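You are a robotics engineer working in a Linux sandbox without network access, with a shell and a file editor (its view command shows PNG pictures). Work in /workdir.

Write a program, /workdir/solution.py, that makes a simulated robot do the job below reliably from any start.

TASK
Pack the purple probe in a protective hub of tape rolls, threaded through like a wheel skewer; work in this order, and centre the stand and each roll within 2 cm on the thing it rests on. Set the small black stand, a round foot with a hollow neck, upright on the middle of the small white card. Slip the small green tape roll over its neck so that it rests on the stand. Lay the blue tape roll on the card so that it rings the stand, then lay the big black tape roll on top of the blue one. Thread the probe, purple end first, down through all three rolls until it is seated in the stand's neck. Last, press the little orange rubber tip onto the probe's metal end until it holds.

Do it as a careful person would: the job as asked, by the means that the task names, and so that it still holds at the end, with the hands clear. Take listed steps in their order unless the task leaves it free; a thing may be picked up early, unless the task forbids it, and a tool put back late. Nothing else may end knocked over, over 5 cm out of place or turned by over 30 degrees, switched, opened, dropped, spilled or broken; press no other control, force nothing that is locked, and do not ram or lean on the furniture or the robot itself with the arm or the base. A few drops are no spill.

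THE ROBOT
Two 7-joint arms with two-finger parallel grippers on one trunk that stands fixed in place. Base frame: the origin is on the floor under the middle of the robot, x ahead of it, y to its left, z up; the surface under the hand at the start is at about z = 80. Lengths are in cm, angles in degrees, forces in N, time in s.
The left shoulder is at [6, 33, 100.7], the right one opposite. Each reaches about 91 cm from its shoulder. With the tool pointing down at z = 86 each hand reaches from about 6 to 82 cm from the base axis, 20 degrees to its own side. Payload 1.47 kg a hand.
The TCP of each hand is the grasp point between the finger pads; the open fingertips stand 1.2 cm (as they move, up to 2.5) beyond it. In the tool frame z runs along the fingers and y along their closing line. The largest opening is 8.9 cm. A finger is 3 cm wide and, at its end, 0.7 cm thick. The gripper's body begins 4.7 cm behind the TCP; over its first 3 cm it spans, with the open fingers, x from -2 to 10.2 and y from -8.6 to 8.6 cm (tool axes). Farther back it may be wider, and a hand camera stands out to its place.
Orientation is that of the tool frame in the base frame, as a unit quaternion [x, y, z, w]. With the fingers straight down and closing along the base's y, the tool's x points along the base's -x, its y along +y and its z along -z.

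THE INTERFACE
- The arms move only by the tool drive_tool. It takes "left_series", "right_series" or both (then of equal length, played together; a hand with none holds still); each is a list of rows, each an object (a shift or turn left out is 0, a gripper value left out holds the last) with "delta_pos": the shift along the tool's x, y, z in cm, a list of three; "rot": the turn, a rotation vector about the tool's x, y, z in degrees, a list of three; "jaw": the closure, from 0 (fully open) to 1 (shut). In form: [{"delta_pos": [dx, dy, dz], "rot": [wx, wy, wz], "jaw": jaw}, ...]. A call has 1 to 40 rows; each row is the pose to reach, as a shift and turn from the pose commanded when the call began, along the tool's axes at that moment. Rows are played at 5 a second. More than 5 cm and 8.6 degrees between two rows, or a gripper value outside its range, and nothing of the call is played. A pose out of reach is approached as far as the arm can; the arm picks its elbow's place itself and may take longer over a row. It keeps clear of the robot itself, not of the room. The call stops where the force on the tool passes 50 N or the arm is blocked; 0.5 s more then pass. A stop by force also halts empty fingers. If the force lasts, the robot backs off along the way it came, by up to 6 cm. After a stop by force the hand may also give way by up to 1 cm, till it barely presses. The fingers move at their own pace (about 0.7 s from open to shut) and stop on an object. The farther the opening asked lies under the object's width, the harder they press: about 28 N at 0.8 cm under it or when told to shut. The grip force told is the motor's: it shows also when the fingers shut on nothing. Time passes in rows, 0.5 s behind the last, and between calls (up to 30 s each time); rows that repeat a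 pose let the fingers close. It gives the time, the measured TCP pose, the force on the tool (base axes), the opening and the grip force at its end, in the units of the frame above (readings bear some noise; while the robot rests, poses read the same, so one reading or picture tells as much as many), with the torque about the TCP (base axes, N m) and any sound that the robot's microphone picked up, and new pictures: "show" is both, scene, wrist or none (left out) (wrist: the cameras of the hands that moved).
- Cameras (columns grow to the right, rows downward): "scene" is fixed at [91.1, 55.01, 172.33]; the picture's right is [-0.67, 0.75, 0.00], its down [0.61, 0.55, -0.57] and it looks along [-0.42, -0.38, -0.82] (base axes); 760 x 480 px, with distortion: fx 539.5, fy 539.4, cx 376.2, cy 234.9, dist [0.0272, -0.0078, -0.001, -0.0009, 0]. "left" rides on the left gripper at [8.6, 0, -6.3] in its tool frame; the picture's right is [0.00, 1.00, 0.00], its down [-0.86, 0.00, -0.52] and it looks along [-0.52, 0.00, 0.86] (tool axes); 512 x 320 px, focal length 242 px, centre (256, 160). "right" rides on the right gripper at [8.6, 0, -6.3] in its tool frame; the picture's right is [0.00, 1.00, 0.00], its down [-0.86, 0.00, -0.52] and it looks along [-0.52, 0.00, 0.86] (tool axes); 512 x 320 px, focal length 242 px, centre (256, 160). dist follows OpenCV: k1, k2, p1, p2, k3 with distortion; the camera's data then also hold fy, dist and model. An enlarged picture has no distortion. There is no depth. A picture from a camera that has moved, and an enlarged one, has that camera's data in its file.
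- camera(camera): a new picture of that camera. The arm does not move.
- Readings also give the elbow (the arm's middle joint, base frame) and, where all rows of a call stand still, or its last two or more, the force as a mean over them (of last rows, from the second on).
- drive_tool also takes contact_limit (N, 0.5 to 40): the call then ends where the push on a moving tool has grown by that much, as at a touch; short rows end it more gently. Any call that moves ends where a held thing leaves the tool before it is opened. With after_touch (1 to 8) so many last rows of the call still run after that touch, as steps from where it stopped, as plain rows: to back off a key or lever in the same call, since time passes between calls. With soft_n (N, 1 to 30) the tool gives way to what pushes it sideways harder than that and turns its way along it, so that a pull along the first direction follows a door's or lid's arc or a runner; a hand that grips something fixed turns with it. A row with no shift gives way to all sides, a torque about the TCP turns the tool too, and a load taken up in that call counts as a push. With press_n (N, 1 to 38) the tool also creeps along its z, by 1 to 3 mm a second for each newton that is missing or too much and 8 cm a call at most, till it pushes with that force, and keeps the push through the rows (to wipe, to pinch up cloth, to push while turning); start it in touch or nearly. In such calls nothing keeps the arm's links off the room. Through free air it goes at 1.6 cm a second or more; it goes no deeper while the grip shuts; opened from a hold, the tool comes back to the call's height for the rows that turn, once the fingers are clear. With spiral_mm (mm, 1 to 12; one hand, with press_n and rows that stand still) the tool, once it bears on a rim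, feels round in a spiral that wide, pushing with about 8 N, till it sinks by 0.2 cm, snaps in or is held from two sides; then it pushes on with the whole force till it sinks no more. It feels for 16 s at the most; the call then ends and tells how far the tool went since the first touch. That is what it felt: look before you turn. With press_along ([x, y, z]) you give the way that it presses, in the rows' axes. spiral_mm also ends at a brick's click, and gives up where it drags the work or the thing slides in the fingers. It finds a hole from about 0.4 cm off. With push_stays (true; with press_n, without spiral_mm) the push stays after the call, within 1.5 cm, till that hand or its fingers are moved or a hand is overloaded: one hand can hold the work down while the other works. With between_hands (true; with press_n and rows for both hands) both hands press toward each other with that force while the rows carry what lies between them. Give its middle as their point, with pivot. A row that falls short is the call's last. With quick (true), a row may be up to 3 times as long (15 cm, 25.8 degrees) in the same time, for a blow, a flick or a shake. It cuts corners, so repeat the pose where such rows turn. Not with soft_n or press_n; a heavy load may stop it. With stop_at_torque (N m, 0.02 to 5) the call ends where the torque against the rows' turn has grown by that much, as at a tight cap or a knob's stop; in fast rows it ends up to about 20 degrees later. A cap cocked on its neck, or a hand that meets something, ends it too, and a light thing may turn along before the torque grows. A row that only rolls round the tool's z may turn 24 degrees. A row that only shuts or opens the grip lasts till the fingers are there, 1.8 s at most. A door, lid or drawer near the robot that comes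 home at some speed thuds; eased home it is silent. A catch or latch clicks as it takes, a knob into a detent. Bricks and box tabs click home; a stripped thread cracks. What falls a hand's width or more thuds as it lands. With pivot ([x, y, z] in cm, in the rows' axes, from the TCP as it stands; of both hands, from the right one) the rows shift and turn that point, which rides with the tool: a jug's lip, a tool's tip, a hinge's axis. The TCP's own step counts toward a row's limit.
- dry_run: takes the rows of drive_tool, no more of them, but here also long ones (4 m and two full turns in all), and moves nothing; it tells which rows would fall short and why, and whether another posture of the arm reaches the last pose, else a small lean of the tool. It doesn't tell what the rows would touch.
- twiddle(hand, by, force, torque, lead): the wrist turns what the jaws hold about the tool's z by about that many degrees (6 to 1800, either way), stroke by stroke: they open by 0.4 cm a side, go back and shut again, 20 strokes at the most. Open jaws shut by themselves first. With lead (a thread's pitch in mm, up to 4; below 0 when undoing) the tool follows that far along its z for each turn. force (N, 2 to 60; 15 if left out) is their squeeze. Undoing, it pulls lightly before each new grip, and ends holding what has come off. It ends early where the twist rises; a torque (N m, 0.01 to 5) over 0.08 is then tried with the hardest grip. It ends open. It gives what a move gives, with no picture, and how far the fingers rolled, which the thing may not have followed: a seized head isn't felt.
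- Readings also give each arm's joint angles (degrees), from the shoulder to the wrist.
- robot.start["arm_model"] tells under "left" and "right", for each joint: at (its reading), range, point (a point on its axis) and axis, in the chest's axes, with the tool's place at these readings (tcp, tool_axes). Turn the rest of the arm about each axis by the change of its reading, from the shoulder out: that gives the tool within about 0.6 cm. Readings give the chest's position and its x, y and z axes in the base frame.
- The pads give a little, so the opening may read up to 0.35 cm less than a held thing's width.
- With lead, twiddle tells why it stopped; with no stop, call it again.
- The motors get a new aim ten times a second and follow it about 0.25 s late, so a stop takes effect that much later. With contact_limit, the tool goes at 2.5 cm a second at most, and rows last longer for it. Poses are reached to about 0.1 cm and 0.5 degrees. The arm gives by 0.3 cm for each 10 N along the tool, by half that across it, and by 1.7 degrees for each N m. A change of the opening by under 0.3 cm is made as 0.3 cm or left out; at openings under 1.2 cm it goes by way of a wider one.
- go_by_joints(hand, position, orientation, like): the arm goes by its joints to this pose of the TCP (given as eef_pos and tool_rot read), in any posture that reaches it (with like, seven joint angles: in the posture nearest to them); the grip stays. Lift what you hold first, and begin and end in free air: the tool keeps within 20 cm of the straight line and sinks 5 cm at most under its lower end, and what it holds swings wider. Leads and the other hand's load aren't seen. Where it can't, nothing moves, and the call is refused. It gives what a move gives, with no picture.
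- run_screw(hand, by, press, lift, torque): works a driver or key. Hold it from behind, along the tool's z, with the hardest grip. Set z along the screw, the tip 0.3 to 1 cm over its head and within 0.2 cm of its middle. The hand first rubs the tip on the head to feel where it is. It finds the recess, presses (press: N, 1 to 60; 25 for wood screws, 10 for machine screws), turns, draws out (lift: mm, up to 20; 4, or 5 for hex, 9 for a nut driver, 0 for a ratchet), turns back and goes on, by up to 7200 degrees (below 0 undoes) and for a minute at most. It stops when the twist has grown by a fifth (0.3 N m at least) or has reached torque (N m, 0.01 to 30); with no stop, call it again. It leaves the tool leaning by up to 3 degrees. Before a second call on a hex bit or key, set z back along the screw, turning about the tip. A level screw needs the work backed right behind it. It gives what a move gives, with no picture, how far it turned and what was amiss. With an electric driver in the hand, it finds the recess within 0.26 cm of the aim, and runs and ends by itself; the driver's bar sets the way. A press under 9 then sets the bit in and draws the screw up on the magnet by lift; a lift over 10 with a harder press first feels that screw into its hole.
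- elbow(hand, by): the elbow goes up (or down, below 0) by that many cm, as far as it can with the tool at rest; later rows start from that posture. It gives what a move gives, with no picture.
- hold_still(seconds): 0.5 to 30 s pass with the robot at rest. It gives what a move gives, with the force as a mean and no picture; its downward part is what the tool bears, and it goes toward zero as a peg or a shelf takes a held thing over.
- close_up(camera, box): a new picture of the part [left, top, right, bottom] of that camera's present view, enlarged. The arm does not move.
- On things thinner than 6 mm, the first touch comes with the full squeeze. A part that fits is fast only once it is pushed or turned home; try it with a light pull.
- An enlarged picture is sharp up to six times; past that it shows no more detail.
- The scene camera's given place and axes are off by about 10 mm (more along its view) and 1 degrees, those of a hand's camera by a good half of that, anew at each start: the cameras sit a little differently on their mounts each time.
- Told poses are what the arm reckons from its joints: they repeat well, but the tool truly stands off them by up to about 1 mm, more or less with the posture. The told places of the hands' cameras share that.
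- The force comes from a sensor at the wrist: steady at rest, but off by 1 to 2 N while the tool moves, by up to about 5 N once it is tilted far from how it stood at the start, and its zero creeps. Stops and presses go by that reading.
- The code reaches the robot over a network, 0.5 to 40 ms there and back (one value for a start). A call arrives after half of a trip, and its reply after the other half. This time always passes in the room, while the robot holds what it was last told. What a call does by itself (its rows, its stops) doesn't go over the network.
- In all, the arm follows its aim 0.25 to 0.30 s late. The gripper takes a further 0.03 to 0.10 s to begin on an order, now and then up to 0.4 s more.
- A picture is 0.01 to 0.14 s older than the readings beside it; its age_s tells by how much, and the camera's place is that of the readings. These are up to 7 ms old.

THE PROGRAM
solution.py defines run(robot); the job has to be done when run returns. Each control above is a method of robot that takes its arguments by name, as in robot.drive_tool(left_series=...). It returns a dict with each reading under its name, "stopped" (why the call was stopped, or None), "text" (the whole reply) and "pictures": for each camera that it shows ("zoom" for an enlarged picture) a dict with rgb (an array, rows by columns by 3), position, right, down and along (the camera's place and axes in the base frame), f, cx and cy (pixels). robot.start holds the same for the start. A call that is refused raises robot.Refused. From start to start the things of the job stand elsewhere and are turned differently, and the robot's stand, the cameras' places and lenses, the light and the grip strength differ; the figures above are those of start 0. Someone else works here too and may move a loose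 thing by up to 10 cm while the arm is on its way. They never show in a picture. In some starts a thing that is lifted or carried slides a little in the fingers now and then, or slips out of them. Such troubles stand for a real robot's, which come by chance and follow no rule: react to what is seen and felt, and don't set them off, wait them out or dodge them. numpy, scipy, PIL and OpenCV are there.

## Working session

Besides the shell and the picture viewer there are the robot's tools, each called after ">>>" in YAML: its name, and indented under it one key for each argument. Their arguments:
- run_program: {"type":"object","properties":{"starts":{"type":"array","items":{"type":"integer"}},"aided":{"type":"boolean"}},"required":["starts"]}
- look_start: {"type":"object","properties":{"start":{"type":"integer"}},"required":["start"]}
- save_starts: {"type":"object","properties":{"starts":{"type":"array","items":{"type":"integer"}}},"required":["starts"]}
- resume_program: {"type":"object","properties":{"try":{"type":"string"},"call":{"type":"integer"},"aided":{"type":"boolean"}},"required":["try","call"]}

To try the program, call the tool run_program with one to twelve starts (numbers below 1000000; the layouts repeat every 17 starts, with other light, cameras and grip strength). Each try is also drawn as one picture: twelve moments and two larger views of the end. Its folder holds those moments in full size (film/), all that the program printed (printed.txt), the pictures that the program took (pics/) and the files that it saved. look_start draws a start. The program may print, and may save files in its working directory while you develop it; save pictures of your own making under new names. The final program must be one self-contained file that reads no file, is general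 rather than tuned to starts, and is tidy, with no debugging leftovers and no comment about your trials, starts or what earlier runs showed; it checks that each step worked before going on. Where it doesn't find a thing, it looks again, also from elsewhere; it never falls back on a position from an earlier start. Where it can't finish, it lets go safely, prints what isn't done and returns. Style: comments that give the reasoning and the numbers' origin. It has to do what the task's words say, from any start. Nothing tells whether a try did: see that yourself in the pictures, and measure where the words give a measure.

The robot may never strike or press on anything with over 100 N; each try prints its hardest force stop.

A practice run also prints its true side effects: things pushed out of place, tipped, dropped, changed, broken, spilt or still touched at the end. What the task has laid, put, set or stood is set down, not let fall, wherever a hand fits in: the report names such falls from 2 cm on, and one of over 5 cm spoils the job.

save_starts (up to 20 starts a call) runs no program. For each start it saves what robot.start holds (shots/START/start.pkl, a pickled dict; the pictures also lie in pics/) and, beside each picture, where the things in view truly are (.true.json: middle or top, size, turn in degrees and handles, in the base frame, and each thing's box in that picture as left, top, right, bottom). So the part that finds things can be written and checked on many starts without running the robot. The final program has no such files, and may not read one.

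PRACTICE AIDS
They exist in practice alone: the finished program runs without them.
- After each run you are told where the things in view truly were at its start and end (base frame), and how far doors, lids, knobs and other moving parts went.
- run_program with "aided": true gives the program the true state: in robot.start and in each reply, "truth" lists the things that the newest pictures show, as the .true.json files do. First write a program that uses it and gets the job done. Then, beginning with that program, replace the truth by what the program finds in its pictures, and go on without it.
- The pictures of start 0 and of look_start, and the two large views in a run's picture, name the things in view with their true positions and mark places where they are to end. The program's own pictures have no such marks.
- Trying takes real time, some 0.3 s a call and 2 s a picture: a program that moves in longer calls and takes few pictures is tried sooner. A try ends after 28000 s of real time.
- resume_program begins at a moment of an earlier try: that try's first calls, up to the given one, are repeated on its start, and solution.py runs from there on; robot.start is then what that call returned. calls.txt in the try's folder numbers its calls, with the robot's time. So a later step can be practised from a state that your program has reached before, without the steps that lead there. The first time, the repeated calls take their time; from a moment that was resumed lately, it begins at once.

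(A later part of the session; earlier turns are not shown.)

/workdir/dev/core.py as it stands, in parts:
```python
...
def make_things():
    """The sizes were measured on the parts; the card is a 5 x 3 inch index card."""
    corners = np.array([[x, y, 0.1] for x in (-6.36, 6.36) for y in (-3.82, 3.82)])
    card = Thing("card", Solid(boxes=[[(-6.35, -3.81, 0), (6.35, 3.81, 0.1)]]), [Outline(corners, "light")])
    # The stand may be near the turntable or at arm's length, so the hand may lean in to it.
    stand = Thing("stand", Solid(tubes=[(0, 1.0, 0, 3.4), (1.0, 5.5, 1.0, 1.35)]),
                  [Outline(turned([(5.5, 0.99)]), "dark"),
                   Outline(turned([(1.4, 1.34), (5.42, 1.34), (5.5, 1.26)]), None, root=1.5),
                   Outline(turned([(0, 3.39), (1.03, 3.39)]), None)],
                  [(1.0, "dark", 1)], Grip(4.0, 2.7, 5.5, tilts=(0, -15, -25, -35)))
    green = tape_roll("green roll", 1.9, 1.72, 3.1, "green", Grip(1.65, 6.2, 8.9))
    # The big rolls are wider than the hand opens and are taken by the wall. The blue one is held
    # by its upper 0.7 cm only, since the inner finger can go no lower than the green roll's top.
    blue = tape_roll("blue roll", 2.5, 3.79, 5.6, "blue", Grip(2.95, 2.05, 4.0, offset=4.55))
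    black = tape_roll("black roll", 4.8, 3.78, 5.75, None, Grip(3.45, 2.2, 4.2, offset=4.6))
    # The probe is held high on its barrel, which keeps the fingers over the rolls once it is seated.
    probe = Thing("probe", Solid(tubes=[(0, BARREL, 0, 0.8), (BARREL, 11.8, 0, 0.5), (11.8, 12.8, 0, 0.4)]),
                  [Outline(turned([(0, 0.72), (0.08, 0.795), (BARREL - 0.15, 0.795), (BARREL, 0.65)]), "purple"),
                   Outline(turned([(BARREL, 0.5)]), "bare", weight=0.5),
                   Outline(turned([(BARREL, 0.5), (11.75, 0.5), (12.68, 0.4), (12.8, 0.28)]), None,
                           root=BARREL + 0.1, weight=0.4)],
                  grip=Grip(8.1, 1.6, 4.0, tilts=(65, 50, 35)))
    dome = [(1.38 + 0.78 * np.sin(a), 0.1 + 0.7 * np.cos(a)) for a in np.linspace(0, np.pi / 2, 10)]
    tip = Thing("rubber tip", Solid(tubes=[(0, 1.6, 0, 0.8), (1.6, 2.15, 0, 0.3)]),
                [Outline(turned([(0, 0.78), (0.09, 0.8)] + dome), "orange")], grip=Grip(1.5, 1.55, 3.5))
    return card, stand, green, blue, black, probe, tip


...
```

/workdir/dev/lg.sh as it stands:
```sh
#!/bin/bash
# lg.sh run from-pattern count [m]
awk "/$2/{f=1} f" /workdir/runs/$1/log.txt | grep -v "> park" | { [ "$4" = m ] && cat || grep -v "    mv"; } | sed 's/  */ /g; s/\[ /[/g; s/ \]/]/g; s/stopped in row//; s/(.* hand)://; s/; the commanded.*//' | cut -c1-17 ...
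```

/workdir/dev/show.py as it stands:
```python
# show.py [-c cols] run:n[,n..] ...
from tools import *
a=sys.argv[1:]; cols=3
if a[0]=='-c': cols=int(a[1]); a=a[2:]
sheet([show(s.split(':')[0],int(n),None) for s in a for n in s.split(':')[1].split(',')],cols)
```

```bash
cd /workdir/dev; ./lg.sh 015_start1 "> pick stand" 400 m | grep -v "plan_yaw\|> plan_grasp\|> grab\|> release" | awk '/fit v/{if($4==l && ++k>0) next; l=$4;k=0} {print}' | sed 's/ J \[[^]]*\]//' | head -135
```

```text
 64.7 c44 > pick stand 
 64.7 c44 grasp left [57.52 2.9 85.25] -255.0 [0. 0. -0.] 5.5 cpu 1.2
 72.0 c45 mv r 0 [29.98 -48.01 107.94] w 8.87 F [0.4 -0.3 -0.3] 
 76.9 c46 mv l 22 [57.45 2.9 94.94] w 8.87 F [0.7 -0.2 0.3] 
 78.3 c47 mv l 2 [57.42 2.89 94.95] w 5.47 F [0.2 -0.1 -0.2] 
 78.3 c48 fit v26 confirm stand q 0.89 [57.26 3.04 82.68] tilt 0.0 moved [-0.26 0.15 0.] ERR [-0.04 0.04 -0.02] ttilt 0
 81.7 c49 mv l 5 contact=5 [57.26 2.98 88.75] w 5.47 F [0.3 0. 0.] 
 81.7 c50 fit v27 confirm stand q 0.94 [57.28 3.05 82.69] tilt 0.0 moved [0.01 0.01 0.01] ERR [-0.02 0.05 -0.01] ttilt 0
 85.4 c51 mv l 14 contact=5 [57.27 3.1 85.25] w 5.47 F [0.2 -0.1 -0.1] 
 86.8 c52 mv l 2 [57.26 3.1 85.28] w 2.69 F [0. 0. 0.4] 
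 88.5 c53 mv l 5 [57.25 3.02 88.29] w 0.0 F [0.3 -0.3 -0.1]  5  the held thing left the tool
 88.5 c53 < grab RAISED Setback('the stand slipped out of the fingers')
 88.5 c53 < pick RAISED Setback('the stand slipped out of the fingers')
 88.5 c53 > pick stand 
 88.5 c53 > search stand 
 91.5 c54 mv l 12 [53.15 2.98 108.01] w 0.0 F [0.1 -0.1 0.3] 
 91.5 c56 fit v29 confirm stand q 0.94 [57.36 3.02 82.68] tilt 0.0 moved [0.05 0.06 0.01] ERR [0.06 -0.08 -0.02] ttilt 0
 91.5 c56 grasp left [57.36 3.02 85.25] -150.0 [-0.01 0. -0.] 5.5 cpu 1.1
 98.9 c57 mv l 7 [57.33 3.02 94.87] w 0.0 F [0.4 0.1 -0.1] 
 100.3 c58 mv l 2 [57.32 3.03 94.84] w 5.51 F [0.3 0. -0.2] 
 100.3 c59 fit v30 confirm stand q 0.92 [57.3 3.05 82.68] tilt 0.0 moved [-0.06 0.03 -0.] ERR [-0. -0.05 -0.02] ttilt 0
 103.6 c60 mv l 5 contact=5 [57.33 3.04 88.76] w 5.51 F [0.3 -0.1 0.] 
 103.6 c61 fit v31 confirm stand q 0.94 [57.3 3.03 82.68] tilt 0.0 moved [0.01 -0.02 0.] ERR [0. -0.07 -0.02] ttilt 0
 107.6 c62 mv l 15 contact=5 [57.35 3.04 85.25] w 5.51 F [0.6 -0.4 0.] 
 108.9 c63 mv l 2 [57.32 3.05 85.24] w 2.69 F [-0.3 0.5 0.] 
 110.5 c64 mv l 5 [57.35 3.07 88.29] w 2.69 F [0.3 -0.1 -4.] 
 110.5 c64 -> True
 110.5 c64 > set_down left card 
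 110.5 c64 -> 210
 110.5 c64 > inspect_support left card 
 113.4 c65 mv l 9 [48.26 -17.15 91.27] w 2.69 F [0.3 -0.1 -3.9] 
 113.4 c66 fit v32 confirm card q 1.00 [47.69 -10.44 79.96] tilt 0.0 moved [-0.09 -0.04 -0.01] ERR [-0.11 -0.04 -0.04] ttilt 0
 114.7 c67 mv l 3 [47.67 -10.42 88.48] w 2.69 F [0.3 -0.2 -3.7] 
 115.5 c68 mv l 1 [47.87 -10.49 88.22] w 2.69 F [0. -0.2 -3.7] 
 118.8 c69 mv l 17 contact=3.0 [47.84 -10.49 85.3] w 2.69 F [0.1 0.2 -2.7]  14  TOUCH
 119.9 c70 mv l 2 [47.84 -10.49 85.3] w 4.25 F [0.2 0. 0.] 
 121.7 c71 mv l 6 [47.83 -10.52 94.38] w 4.25 F [0.3 -0.3 -0.3] 
 121.7 c71 > rests_on stand card 
 121.7 c72 fit v33 confirm stand q 0.95 [47.77 -10.52 82.75] tilt 0.0 moved [-0.02 -0.05 -0.01] ERR [-0.03 -0.02 -0.05] ttilt 0
 121.7 c72 -> True
 121.7 c72 > pick green roll 
 121.7 c72 grasp right [39.07 8.35 82.47] -105.0 [0. -0.01 0.] 8.9 cpu 0.3
 124.0 c73 mv l 5 [47.82 -10.54 105.84] w 4.25 F [0.3 0. -0.5] 
 128.4 c74 mv l 0 [30. 48.01 107.94] w 4.25 F [0. -0.1 0.1] 
 133.8 c75 mv r 24 [39.09 8.37 92.03] w 8.87 F [0.7 -0.4 -0.2] 
 134.7 c76 mv r 2 [39.09 8.35 92.04] w 8.87 F [0.6 -0.5 -0.1] 
 134.7 c77 fit v34 confirm green roll q 1.00 [39.05 8.7 80.89] tilt 0.0 moved [-0.03 0.35 0.02] ERR [0.15 0.1 -0.01] ttilt 0
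 138.4 c78 mv r 5 contact=5 [38.95 8.73 85.16] w 8.87 F [0. -0.4 0.] 
 138.4 c79 fit v35 confirm green roll q 1.00 [39.06 8.72 80.89] tilt 0.0 moved [0.01 0.02 -0.] ERR [0.16 0.12 -0.01] ttilt 0
 141.6 c80 mv r 11 contact=5 [39.01 8.68 82.46] w 8.87 F [0.4 -0.5 -0.2] 
 142.9 c81 mv r 2 [39.11 8.7 82.49] w 6.15 F [0.2 -0.3 -0.4] 
 144.7 c82 mv r 6 [39.05 8.67 85.45] w 6.15 F [-0.2 -0.6 -0.7] 
 144.7 c82 -> True
 144.7 c82 > set_down right stand 
 144.7 c82 -> 255
 144.7 c82 > inspect_support right stand 
 147.4 c83 mv r 10 [46.97 -13.5 91.97] w 6.15 F [-0.1 -0.1 -0.8] 
 147.4 c84 fit v36 confirm stand q 0.91 [47.98 -10.41 82.75] tilt 0.0 moved [0.21 0.11 0.] ERR [0.18 0.09 -0.05] ttilt 0
 148.8 c85 mv r 2 [47.98 -10.36 89.04] w 6.09 F [0.4 -0.3 -0.5] 
 148.8 c86 fit v37 look_in_hand green roll q 0.99 [48.09 -10.39 87.43] tilt 0.2 moved [0.11 -0.03 -0.01] ERR [0.19 0.11 -0.07] ttilt 0
 149.7 c87 mv r 1 [47.89 -10.42 89.05] w 6.09 F [0.3 -0.5 -0.5] 
 154.9 c88 mv r 26 contact=3.0 [47.87 -10.34 83.9] w 6.09 F [0. -0.2 -0.1]  23  TOUCH
 156.0 c89 mv r 2 [47.87 -10.34 83.89] w 7.72 F [0. 0. -0.3] 
 157.8 c90 mv r 6 [47.82 -10.39 92.82] w 7.72 F [0.2 -0.5 -0.5] 
 157.8 c90 > rests_on green roll stand 
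 157.8 c91 fit v38 confirm green roll q 1.00 [47.98 -10.38 82.26] tilt 0.0 moved [-0.02 -0.02 0.01] ERR [0.18 0.12 -0.04] ttilt 0
 157.8 c91 -> True
 157.8 c91 > pick blue roll 
 157.8 c91 grasp left [46.69 18.99 84.23] -255.0 [-0.01 0. 0.] 4.0 cpu 0.6
 160.5 c92 mv r 6 [47.91 -10.39 105.96] w 7.72 F [0.2 0. -0.4] 
 162.9 c93 mv r 0 [29.96 -47.95 108.02] w 7.72 F [0.1 0.1 -0.5] 
 166.6 c94 mv l 15 [46.67 18.92 95.02] w 4.25 F [0.3 -0.1 -0.3] 
 167.5 c95 mv l 2 [46.66 18.96 95.02] w 3.91 F [0.3 0. -0.1] 
 167.5 c96 fit v39 confirm blue roll q 1.00 [50.97 20.38 81.21] tilt 0.0 moved [-0.12 0.22 0.02] ERR [-0.03 0.08 0.01] ttilt 0
 172.2 c97 mv l 7 contact=5 [46.52 19.33 85.71] w 3.91 F [0.4 0. -0.1] 
 172.2 c98 fit v40 confirm blue roll q 1.00 [50.95 20.36 81.22] tilt 0.0 moved [-0.01 -0.02 0.01] ERR [-0.05 0.06 0.02] ttilt 0
 174.4 c99 mv l 6 contact=5 [46.55 19.4 84.29] w 3.91 F [0.4 -0.2 -0.1] 
 175.8 c100 mv l 2 [46.55 19.4 84.29] w 2.04 F [0.6 -0.3 -0.2] 
 177.5 c101 mv l 6 [46.53 19.36 87.33] w 2.04 F [0.2 0. -1.3] 
 177.5 c101 -> True
 177.5 c101 > set_down left stand 
 177.5 c101 -> 105
 177.5 c101 > inspect_support left stand 
 181.8 c102 mv l 17 [43.44 -11.56 90.73] w 2.04 F [0.4 -0.1 -0.9] 
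 181.8 c103 fit v41 confirm stand q 0.95 [47.75 -10.43 82.74] tilt 0.0 moved [-0.23 -0.02 -0.] ERR [-0.05 0.07 -0.06] ttilt 0
 182.9 c104 mv l 1 [43.35 -11.57 90.81] w 2.04 F [0.2 0. -1.2] 
 182.9 c105 fit v42 look_in_hand blue roll q 0.98 [47.69 -10.25 87.71] tilt 0.5 moved [-0.05 0.15 -0.04] ERR [-0.01 0.05 -0.09] ttilt 0
 183.9 c106 mv l 1 [43.43 -11.77 90.89] w 2.04 F [0. 0. -1.2] 
 189.1 c107 mv l 31 contact=3.0 [43.43 -11.83 85.59] w 2.04 F [-0.2 -0.3 0.3]  24  TOUCH
 190.3 c108 mv l 2 [43.45 -11.79 85.64] w 2.69 F [-0.8 -0.9 1.5] 
 192.2 c109 mv l 7 [43.46 -11.8 94.59] w 2.69 F [0.2 0. -0.4] 
 192.2 c109 > rests_on blue roll stand 
 192.2 c110 fit v43 confirm blue roll q 0.99 [47.56 -10.55 81.25] tilt 0.0 moved [-0.21 -0.05 0.01] ERR [-0.04 0.05 -0.05] ttilt 0
 192.2 c110 -> True
 192.2 c110 > pick black roll 
 192.2 c110 grasp right [44.67 -52.42 84.7] -104.99999999999999 [-0. 0.01 0.] 4.2 cpu 0.6
 194.8 c111 mv l 5 [43.48 -11.76 105.86] w 2.69 F [0.4 0. -0.3] 
 197.4 c112 mv l 0 [29.95 48.02 108.01] w 2.69 F [0.2 -0.1 -0.2] 
 199.7 c113 mv r 8 [44.7 -52.42 95.54] w 7.72 F [-0.2 -0.4 -0.6] 
 201.0 c114 mv r 2 [44.7 -52.42 95.55] w 4.22 F [0. 0.1 -0.4] 
 201.0 c115 fit v44 confirm black roll q 0.89 [49.15 -53.81 82.32] tilt 0.0 moved [0.04 -0.2 0.02] ERR [0.15 0.09 -0.08] ttilt 0
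 205.0 c116 mv r 6 contact=5 [44.63 -52.73 88.04] w 4.22 F [0.2 -0.2 -0.8] 
 205.0 c117 fit v45 confirm black roll q 0.89 [49.15 -53.83 82.32] tilt 0.0 moved [-0. -0.02 -0.] ERR [0.15 0.07 -0.08] ttilt 0
 208.7 c118 mv r 14 contact=5 [44.66 -52.97 84.7] w 4.22 F [0.4 -0.4 -0.1] 
 210.1 c119 mv r 2 [44.65 -52.98 84.7] w 2.21 F [-0.5 -0.6 0.8] 
 211.8 c120 mv r 6 [44.65 -52.93 87.66] w 2.21 F [0.3 -0.2 -3.1] 
 211.8 c120 -> True
 211.8 c120 > set_down right stand 
 211.8 c120 -> 255
 211.8 c120 > inspect_support right stand 
 216.6 c121 mv r 20 [41.35 -5.59 94.14] w 2.21 F [0.1 -0.4 -3.] 
 216.6 c122 fit v46 confirm stand q 0.52 [47.97 -10.66 82.74] tilt 0.0 moved [0.22 -0.22 -0.] ERR [0.17 -0.16 -0.06] ttilt 0
 216.6 c124 fit v48 confirm stand q 0.50 [47.99 -10.78 82.67] tilt 0.0 moved [0.05 -0.08 -0.] ERR [0.19 -0.28 -0.13] ttilt 0
 216.6 c125 fit v49 confirm stand q 0.36 [45.57 -13.69 82.67] tilt 0.0 moved [0.03 -0.42 -0.] ERR [-2.23 -3.19 -0.13] ttilt 0
 216.6 c126 fit v50 confirm stand q 0.12 [55.79 -31.46 82.67] tilt 0.0 moved [-0.32 0. -0.] ERR [7.99 -20.96 -0.13] ttilt 0
 222.0 c127 mv r 4 [43.27 -9.38 101.35] w 2.21 F [0.2 -0.1 -3.] 
 222.0 c128 fit v51 confirm stand q 0.00 [47.75 -10.43 82.74] tilt 0.0 moved [0. 0. 0.] ERR [-0.05 0.07 -0.06] ttilt 0
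 222.0 c130 fit v53 confirm stand q 0.35 [30.41 -36.48 82.67] tilt 0.0 moved [-0. -0.13 0.] ERR [-17.39 -25.98 -0.13] ttilt 0
 222.0 c131 fit v54 confirm stand q 0.23 [31.9 -32.97 82.67] tilt 0.0 moved [-0. -0.13 0.] ERR [-15.9 -22.47 -0.13] ttilt 0
 222.0 c132 fit v55 confirm stand q 0.32 [60.84 -52.39 82.67] tilt 0.0 moved [-0.05 0.09 0.] ERR [13.04 -41.89 -0.13] ttilt 0
 222.0 c132 < inspect_support RAISED Setback('the stand is not where it was')
 222.0 c132 < set_down RAISED Setback('the stand is not where it was')
 222.0 c132 > put_back right
 231.2 c133 mv r 19 [44.69 -52.92 88.04] w 2.21 F [0.3 -0.8 -2.5] 
 235.0 c134 mv r 17 contact=3.0 [44.54 -52.88 84.74] w 2.21 F [0.4 -0.1 -2.4]  16  TOUCH
 236.1 c135 mv r 2 [44.54 -52.88 84.74] w 2.89 F [0.1 -0.5 -0.3] 
 238.1 c136 mv r 7 [44.52 -53. 93.73] w 2.89 F [-0.3 -0.2 -0.4] 
 238.1 c136 > search stand 
 242.4 c137 mv r 19 [43.77 -10.35 108.29] w 2.89 F [-0.1 -0.6 -0.2] 
 242.4 c139 fit v57 confirm stand q 0.91 [47.96 -10.29 82.68] tilt 0.0 moved [0.07 -0.03 0.01] ERR [0.16 0.21 -0.12] ttilt 0
 242.4 c139 > pick black roll 
 242.4 c139 grasp right [49.15 -49.23 84.71] -180.0 [0.01 0. -0.] 4.2 cpu 0.5
 250.5 c140 mv r 17 [49.31 -49.18 95.46] w 2.89 F [-0.2 0.5 -0.4] 
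 251.7 c141 mv r 2 [49.29 -49.2 95.44] w 4.15 F [0. -0.1 -0.4] 
 251.7 c142 fit v58 confirm black roll q 0.98 [49.19 -53.64 82.33] tilt 0.0 moved [0.04 0.2 0.01] ERR [0.09 0.16 -0.07] ttilt 0
```

View /workdir/runs/015_start1/film.png

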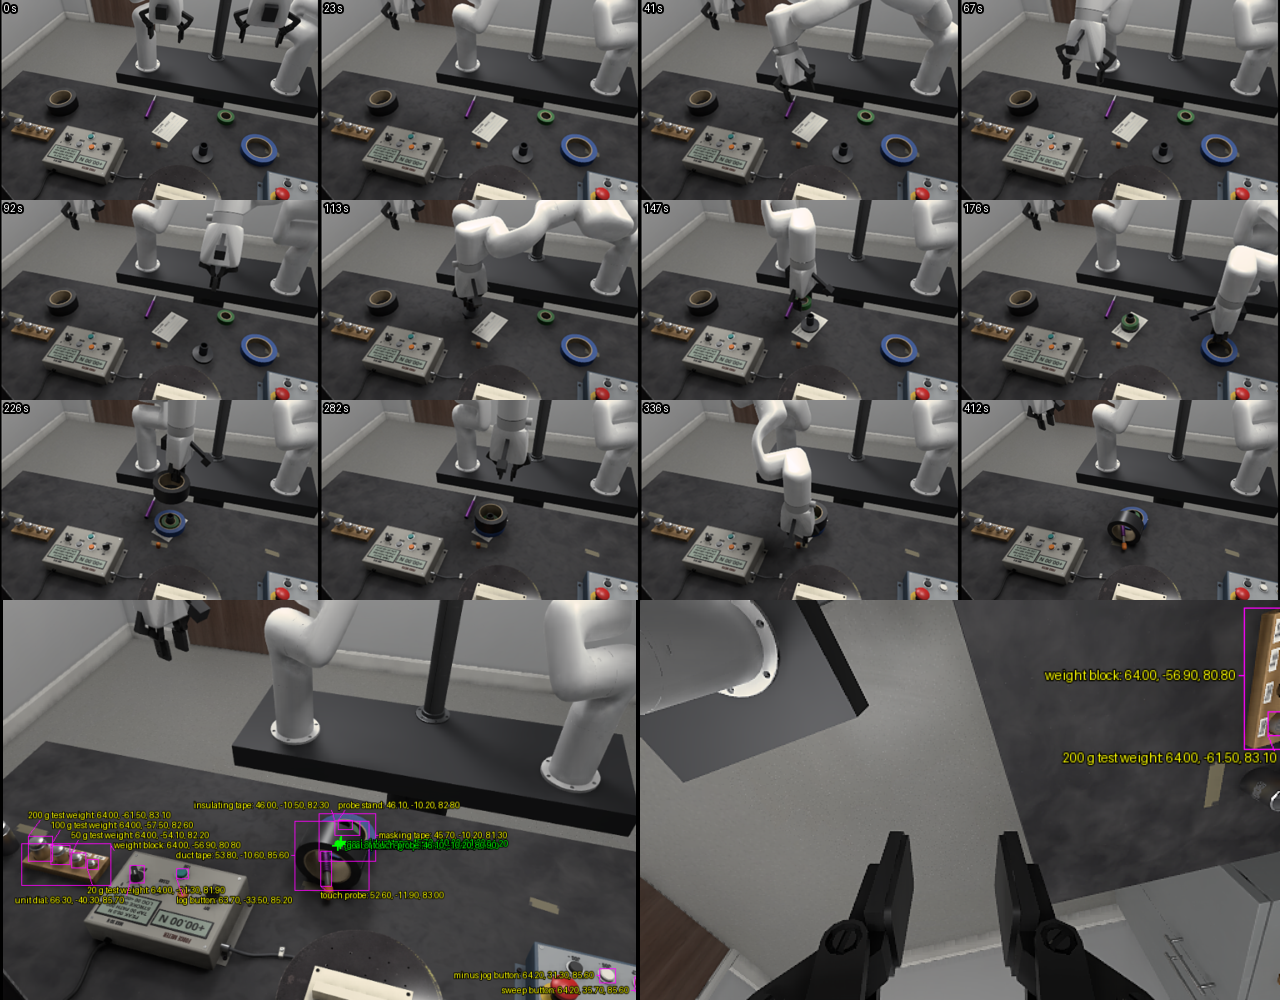

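```bash
cd /workdir/dev; f() { ./lg.sh $1 "> press_on" 400 m | grep -v "plan_yaw\|> plan_grasp\|> grab\|> release" | awk '/fit v/{if($4==l) next; l=$4} /mv . 1 \[/{if(!first++) print; next} {first=0; print}' | sed 's/ J \[[^]]*\]//; s/ moved \[[^]]*\]//; s/rubber tip/tip/' | head -$2; }; echo ==1; f 015_start1 36; echo ==4; f 015_start4 24; for r in 0 5 6 10; do echo == $r;  f 015_start$r 24 | grep "fit\|contact"; done
```

```text
==1
 341.5 c185 > press_on right
 341.5 c185 -> 180
 345.7 c186 mv r 17 [47.57 -10.62 98.17] w 1.6 F [0.6 -0.4 -0.3] 
 348.5 c188 mv r 11 [47.6 -10.72 98.18] w 1.6 F [0. -0.5 -0.5] 
 348.5 c189 fit v71 measure_probe probe q 0.80 [47.9 -10.38 87.15] tilt 0.2 ERR [0.1 0.12 -0.15] ttilt 0
 348.5 c190 fit v72 look_in_hand tip q 0.89 [47.8 -10.66 96.67] tilt 1.9 ERR [0.3 0.04 0.17] ttilt 0
 349.9 c191 mv r 2 [47.58 -10.37 96.42] w 1.6 F [-0.2 -0.2 0.3] 
 350.7 c192 mv r 1 [47.7 -10.47 96.43] w 1.6 F [0. -0.1 -0.4] 
 354.2 c195 mv r 24 contact=11 [47.71 -10.43 96.42] w 1.6 F [-0.2 -0.6 1.4]  7  TOUCH
 354.2 c196 fit v73 look_in_hand tip q 0.94 [48.16 -10.37 95.05] tilt 4.6 ERR [0.46 0.03 0.25] ttilt 2
 355.0 c197 mv r 1 [47.57 -10.48 97.37] w 1.6 F [-0.1 -0.3 -0.4] 
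 355.0 c198 fit v74 look_in_hand tip q 0.90 [48.17 -10.43 96.15] tilt 7.9 ERR [0.57 0.07 0.45] ttilt 2
 356.0 c199 mv r 2 [47.36 -10.3 96.34] w 1.6 F [-0.5 -0.7 4.6] 
 356.8 c200 mv r 1 [47.33 -10.34 96.33] w 1.6 F [-0.4 -0.4 7.] 
 365.7 c210 mv r 24 contact=11 [47.31 -10.34 95.53] w 1.6 F [-0.9 -0.2 0.4]  8  TOUCH
 365.7 c211 fit v75 look_in_hand tip q 0.91 [48.13 -10.25 94.65] tilt 1.1 ERR [0.63 0.05 0.55] ttilt 16
 366.5 c212 mv r 1 [47.32 -10.35 96.52] w 1.6 F [-0.6 -0.5 -1.2] 
 366.5 c213 fit v76 look_in_hand tip q 0.88 [48.19 -10.29 95.73] tilt 0.2 ERR [0.69 0.11 0.63] ttilt 16
 367.3 c214 mv r 1 [46.95 -10.45 95.62] w 1.6 F [0.3 -0.3 -0.8] 
 369.4 c215 mv r 24 contact=11 [47.1 -10.33 95.49] w 1.6 F [-0.3 -0.3 0.6]  8  TOUCH
 369.4 c216 fit v77 look_in_hand tip q 0.91 [48. -10.25 94.68] tilt 0.6 ERR [0.7 0.05 0.68] ttilt 15
 370.2 c217 mv r 1 [46.9 -10.44 96.43] w 1.6 F [-0.5 0. -0.9] 
 370.2 c218 fit v78 look_in_hand tip q 0.84 [47.82 -10.38 95.67] tilt 1.1 ERR [0.72 0.12 0.67] ttilt 15
 371.1 c219 mv r 1 [47.27 -10.5 95.65] w 1.6 F [-0.7 -0.5 -1.4] 
 380.5 c230 mv r 24 contact=11 [47.31 -10.33 95.52] w 1.6 F [-0.7 -0.5 0.6]  8  TOUCH
 380.5 c231 fit v79 look_in_hand tip q 0.88 [48.26 -10.25 94.77] tilt 0.4 ERR [0.66 0.15 0.67] ttilt 16
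 381.4 c232 mv r 1 [47.23 -10.4 96.47] w 1.6 F [-0.4 -0.2 -1.3] 
 381.4 c233 fit v80 look_in_hand tip q 0.88 [48.17 -10.32 95.77] tilt 0.6 ERR [0.77 0.08 0.77] ttilt 16
 382.2 c234 mv r 1 [46.71 -10.54 95.59] w 1.6 F [-0.4 -0.4 0.8] 
 386.5 c238 mv r 24 contact=11 [46.73 -10.43 95.43] w 1.6 F [-0.2 -0.5 1.2]  8  TOUCH
 386.5 c239 fit v81 look_in_hand tip q 0.89 [47.71 -10.36 94.7] tilt 0.5 ERR [0.71 0.14 0.7] ttilt 15
 387.3 c240 mv r 1 [46.62 -10.47 96.4] w 1.6 F [0.1 -0.6 -1.1] 
 387.3 c240 < press_on RAISED Setback('the tip does not go onto the probe')
 387.3 c240 > put_back right
 390.5 c241 mv r 13 [57.21 -12.05 85.33] w 1.56 F [0. -0.4 3.4] 
 391.5 c242 mv r 18 contact=3.0 [57.22 -12.05 85.31] w 1.56 F [0.7 -0.5 0.6]  3  TOUCH
==4
 299.8 c162 > press_on right
 299.8 c162 -> 180
 304.1 c163 mv r 17 [46.57 3.92 98.34] w 1.58 F [-0.1 -0.1 -0.3] 
 306.9 c165 mv r 11 [46.47 4.02 98.34] w 1.58 F [0.1 -0.2 0.] 
 306.9 c166 fit v59 measure_probe probe q 0.96 [46.61 3.89 87.32] tilt 0.1 ERR [-0.09 -0.11 0.02] ttilt 0
 306.9 c167 fit v60 look_in_hand tip q 0.59 [46.64 4. 96.94] tilt 1.1 ERR [0.04 -0. 0.14] ttilt 0
 309.8 c168 mv r 4 [47.13 3.85 96.46] w 1.58 F [0.2 0.1 0.2] 
 310.6 c169 mv r 1 [47.11 3.92 96.53] w 1.58 F [0.3 -0.4 0.3] 
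 312.6 c170 mv r 24 contact=11 [47.12 3.9 96.41] w 1.58 F [0.4 -0.2 2.1]  7  TOUCH
 312.6 c171 fit v61 look_in_hand tip q 0.60 [46.69 3.9 95.01] tilt 1.1 ERR [-0.01 0. 0.01] ttilt 22
 314.6 c172 mv r 1 [47.13 3.85 97.36] w 1.58 F [0.3 -0.5 0.5] 
 314.6 c173 fit v62 look_in_hand tip q 0.63 [46.96 3.78 96.03] tilt 16.1 ERR [0.26 -0.12 0.03] ttilt 22
 317.2 c174 mv r 6 [47.38 3.94 96.5] w 1.58 F [0.7 -0.6 0.6] 
 318.0 c175 mv r 1 [47.51 3.89 96.2] w 1.58 F [0.6 -0.8 3.] 
 327.8 c185 mv r 24 contact=11 [47.83 4.05 95.26] w 1.58 F [0. -1.3 3.4]  10  TOUCH
 327.8 c186 fit v63 look_in_hand tip q 0.15 [47.24 3.97 94.17] tilt 20.2 ERR [0.74 -0.13 -0.63] ttilt 3
 327.8 c186 < press_on RAISED Setback('the tip is not to be made out in the fingers')
 327.8 c186 > put_back right
 330.2 c187 mv r 6 [47.75 4. 95.89] w 1.58 F [0.7 -0.8 0.5] 
 330.2 c187 < put_back RAISED Setback('the right arm finds no way')
 330.2 c187 > put_back right
 331.8 c188 mv r 6 [47.58 3.88 96.82] w 1.58 F [0.7 -0.8 0.7] 
 331.8 c188 < put_back RAISED Setback('the right arm finds no way')
 331.8 c188 > put_back right
== 0
 263.5 c149 fit v53 measure_probe probe q 0.94 [55.85 7.55 87.22] tilt 0.0 ERR [0.05 -0.05 -0.08] ttilt 0
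 263.5 c150 fit v54 look_in_hand tip q 0.89 [55.55 7.57 96.47] tilt 0.4 ERR [-0.05 -0.03 -0.13] ttilt 0
 268.7 c152 mv r 24 contact=11 [55.97 7.64 95.55] w 1.56 F [0.2 -0.2 0.7]  16  TOUCH
 268.7 c153 fit v55 look_in_hand tip q 0.97 [55.87 7.61 93.7] tilt 2.2 ERR [-0.03 -0.09 -0.2] ttilt 0
 271.8 c154 mv r 14 contact=16 [56. 7.75 95.43] w 1.56 F [-0.5 0.3 0.1]  12  TOUCH
 274.6 c157 fit v56 confirm tip q 1.00 [55.88 7.55 93.58] tilt 2.1 ERR [-0.02 -0.15 -0.22] ttilt 0
== 5
 307.1 c173 fit v61 measure_probe probe q 0.97 [51.42 3.18 87.24] tilt 0.1 ERR [-0.08 0.08 -0.06] ttilt 0
 307.1 c174 fit v62 look_in_hand tip q 0.98 [51.29 2.82 96.47] tilt 0.5 ERR [-0.01 0.02 -0.03] ttilt 0
 312.2 c176 mv r 24 contact=11 [51.6 3.18 95.51] w 1.52 F [0.5 0.2 1.5]  15  TOUCH
 312.2 c177 fit v63 look_in_hand tip q 0.98 [51.54 3.25 93.84] tilt 0.7 ERR [-0.06 0.05 -0.06] ttilt 1
 315.1 c178 mv r 14 contact=16 [51.67 3.32 95.36] w 1.52 F [-0.3 -0.7 1.1]  12  TOUCH
 318.8 c181 fit v64 confirm tip q 1.00 [51.59 3.22 93.69] tilt 1.1 ERR [-0.01 0.02 -0.11] ttilt 0
== 6
 316.2 c171 fit v61 measure_probe probe q 0.93 [43.86 -7.62 87.12] tilt 0.1 ERR [-0.24 -0.12 -0.18] ttilt 0
 316.2 c172 fit v62 look_in_hand tip q 0.69 [43.96 -7.67 96.49] tilt 0.5 ERR [-0.14 -0.07 -0.11] ttilt 0
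 327.0 c179 mv r 24 contact=11 [43.43 -8.2 94.12] w 1.56 F [0.5 -0.3 0.5]  18  TOUCH
 327.0 c180 fit v63 look_in_hand tip q 0.75 [43.76 -8.07 93.26] tilt 1.1 ERR [-0.24 -0.37 -0.54] ttilt 2
 329.6 c181 mv r 14 contact=16 [43.71 -7.98 94.09] w 1.56 F [-0.1 -0.2 1.1]  10  TOUCH
 332.7 c184 fit v64 confirm tip q 1.00 [44.04 -7.63 93.24] tilt 1.7 ERR [-0.16 -0.13 -0.56] ttilt 0
== 10
 274.6 c150 fit v53 measure_probe probe q 0.94 [50.22 6.89 87.25] tilt 0.1 ERR [0.12 0.09 -0.05] ttilt 0
 274.6 c151 fit v54 look_in_hand tip q 0.87 [50.18 6.76 96.6] tilt 0.5 ERR [0.08 0.06 -0.1] ttilt 0
 280.0 c153 mv r 24 contact=11 [50.31 7.06 95.49] w 1.53 F [-0.1 0.3 1.5]  16  TOUCH
 280.0 c154 fit v55 look_in_hand tip q 0.91 [50.28 7.04 93.8] tilt 0.5 ERR [0.08 0.04 -0.1] ttilt 0
 283.0 c155 mv r 14 contact=16 [50.27 7.07 95.32] w 1.53 F [0. 0.7 1.1]  12  TOUCH
 286.0 c158 fit v56 confirm tip q 1.00 [50.09 6.71 93.63] tilt 0.4 ERR [0.09 0.01 -0.17] ttilt 0
```

```bash
cd /workdir/dev; python3 show.py -c 3 015_start1:71,72,73,75,76,78 015_start4:60,61,63 015_start6:62,63,64; ./lg.sh 015_start6 "> press_on" 22 m | sed 's/ J \[[^]]*\]//' | grep mv; grep -n "grip_force\|grip force" -r /workdir/runs/015_start6/printed.txt | head -3
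```

```text
 313.4 c168 mv r 17 [43.91 -7.71 98.13] w 1.61 F [0.5 -0.3 0.1] 
 316.2 c170 mv r 11 [44.02 -7.67 98.19] w 1.61 F [0.4 -0.1 0.] 
```

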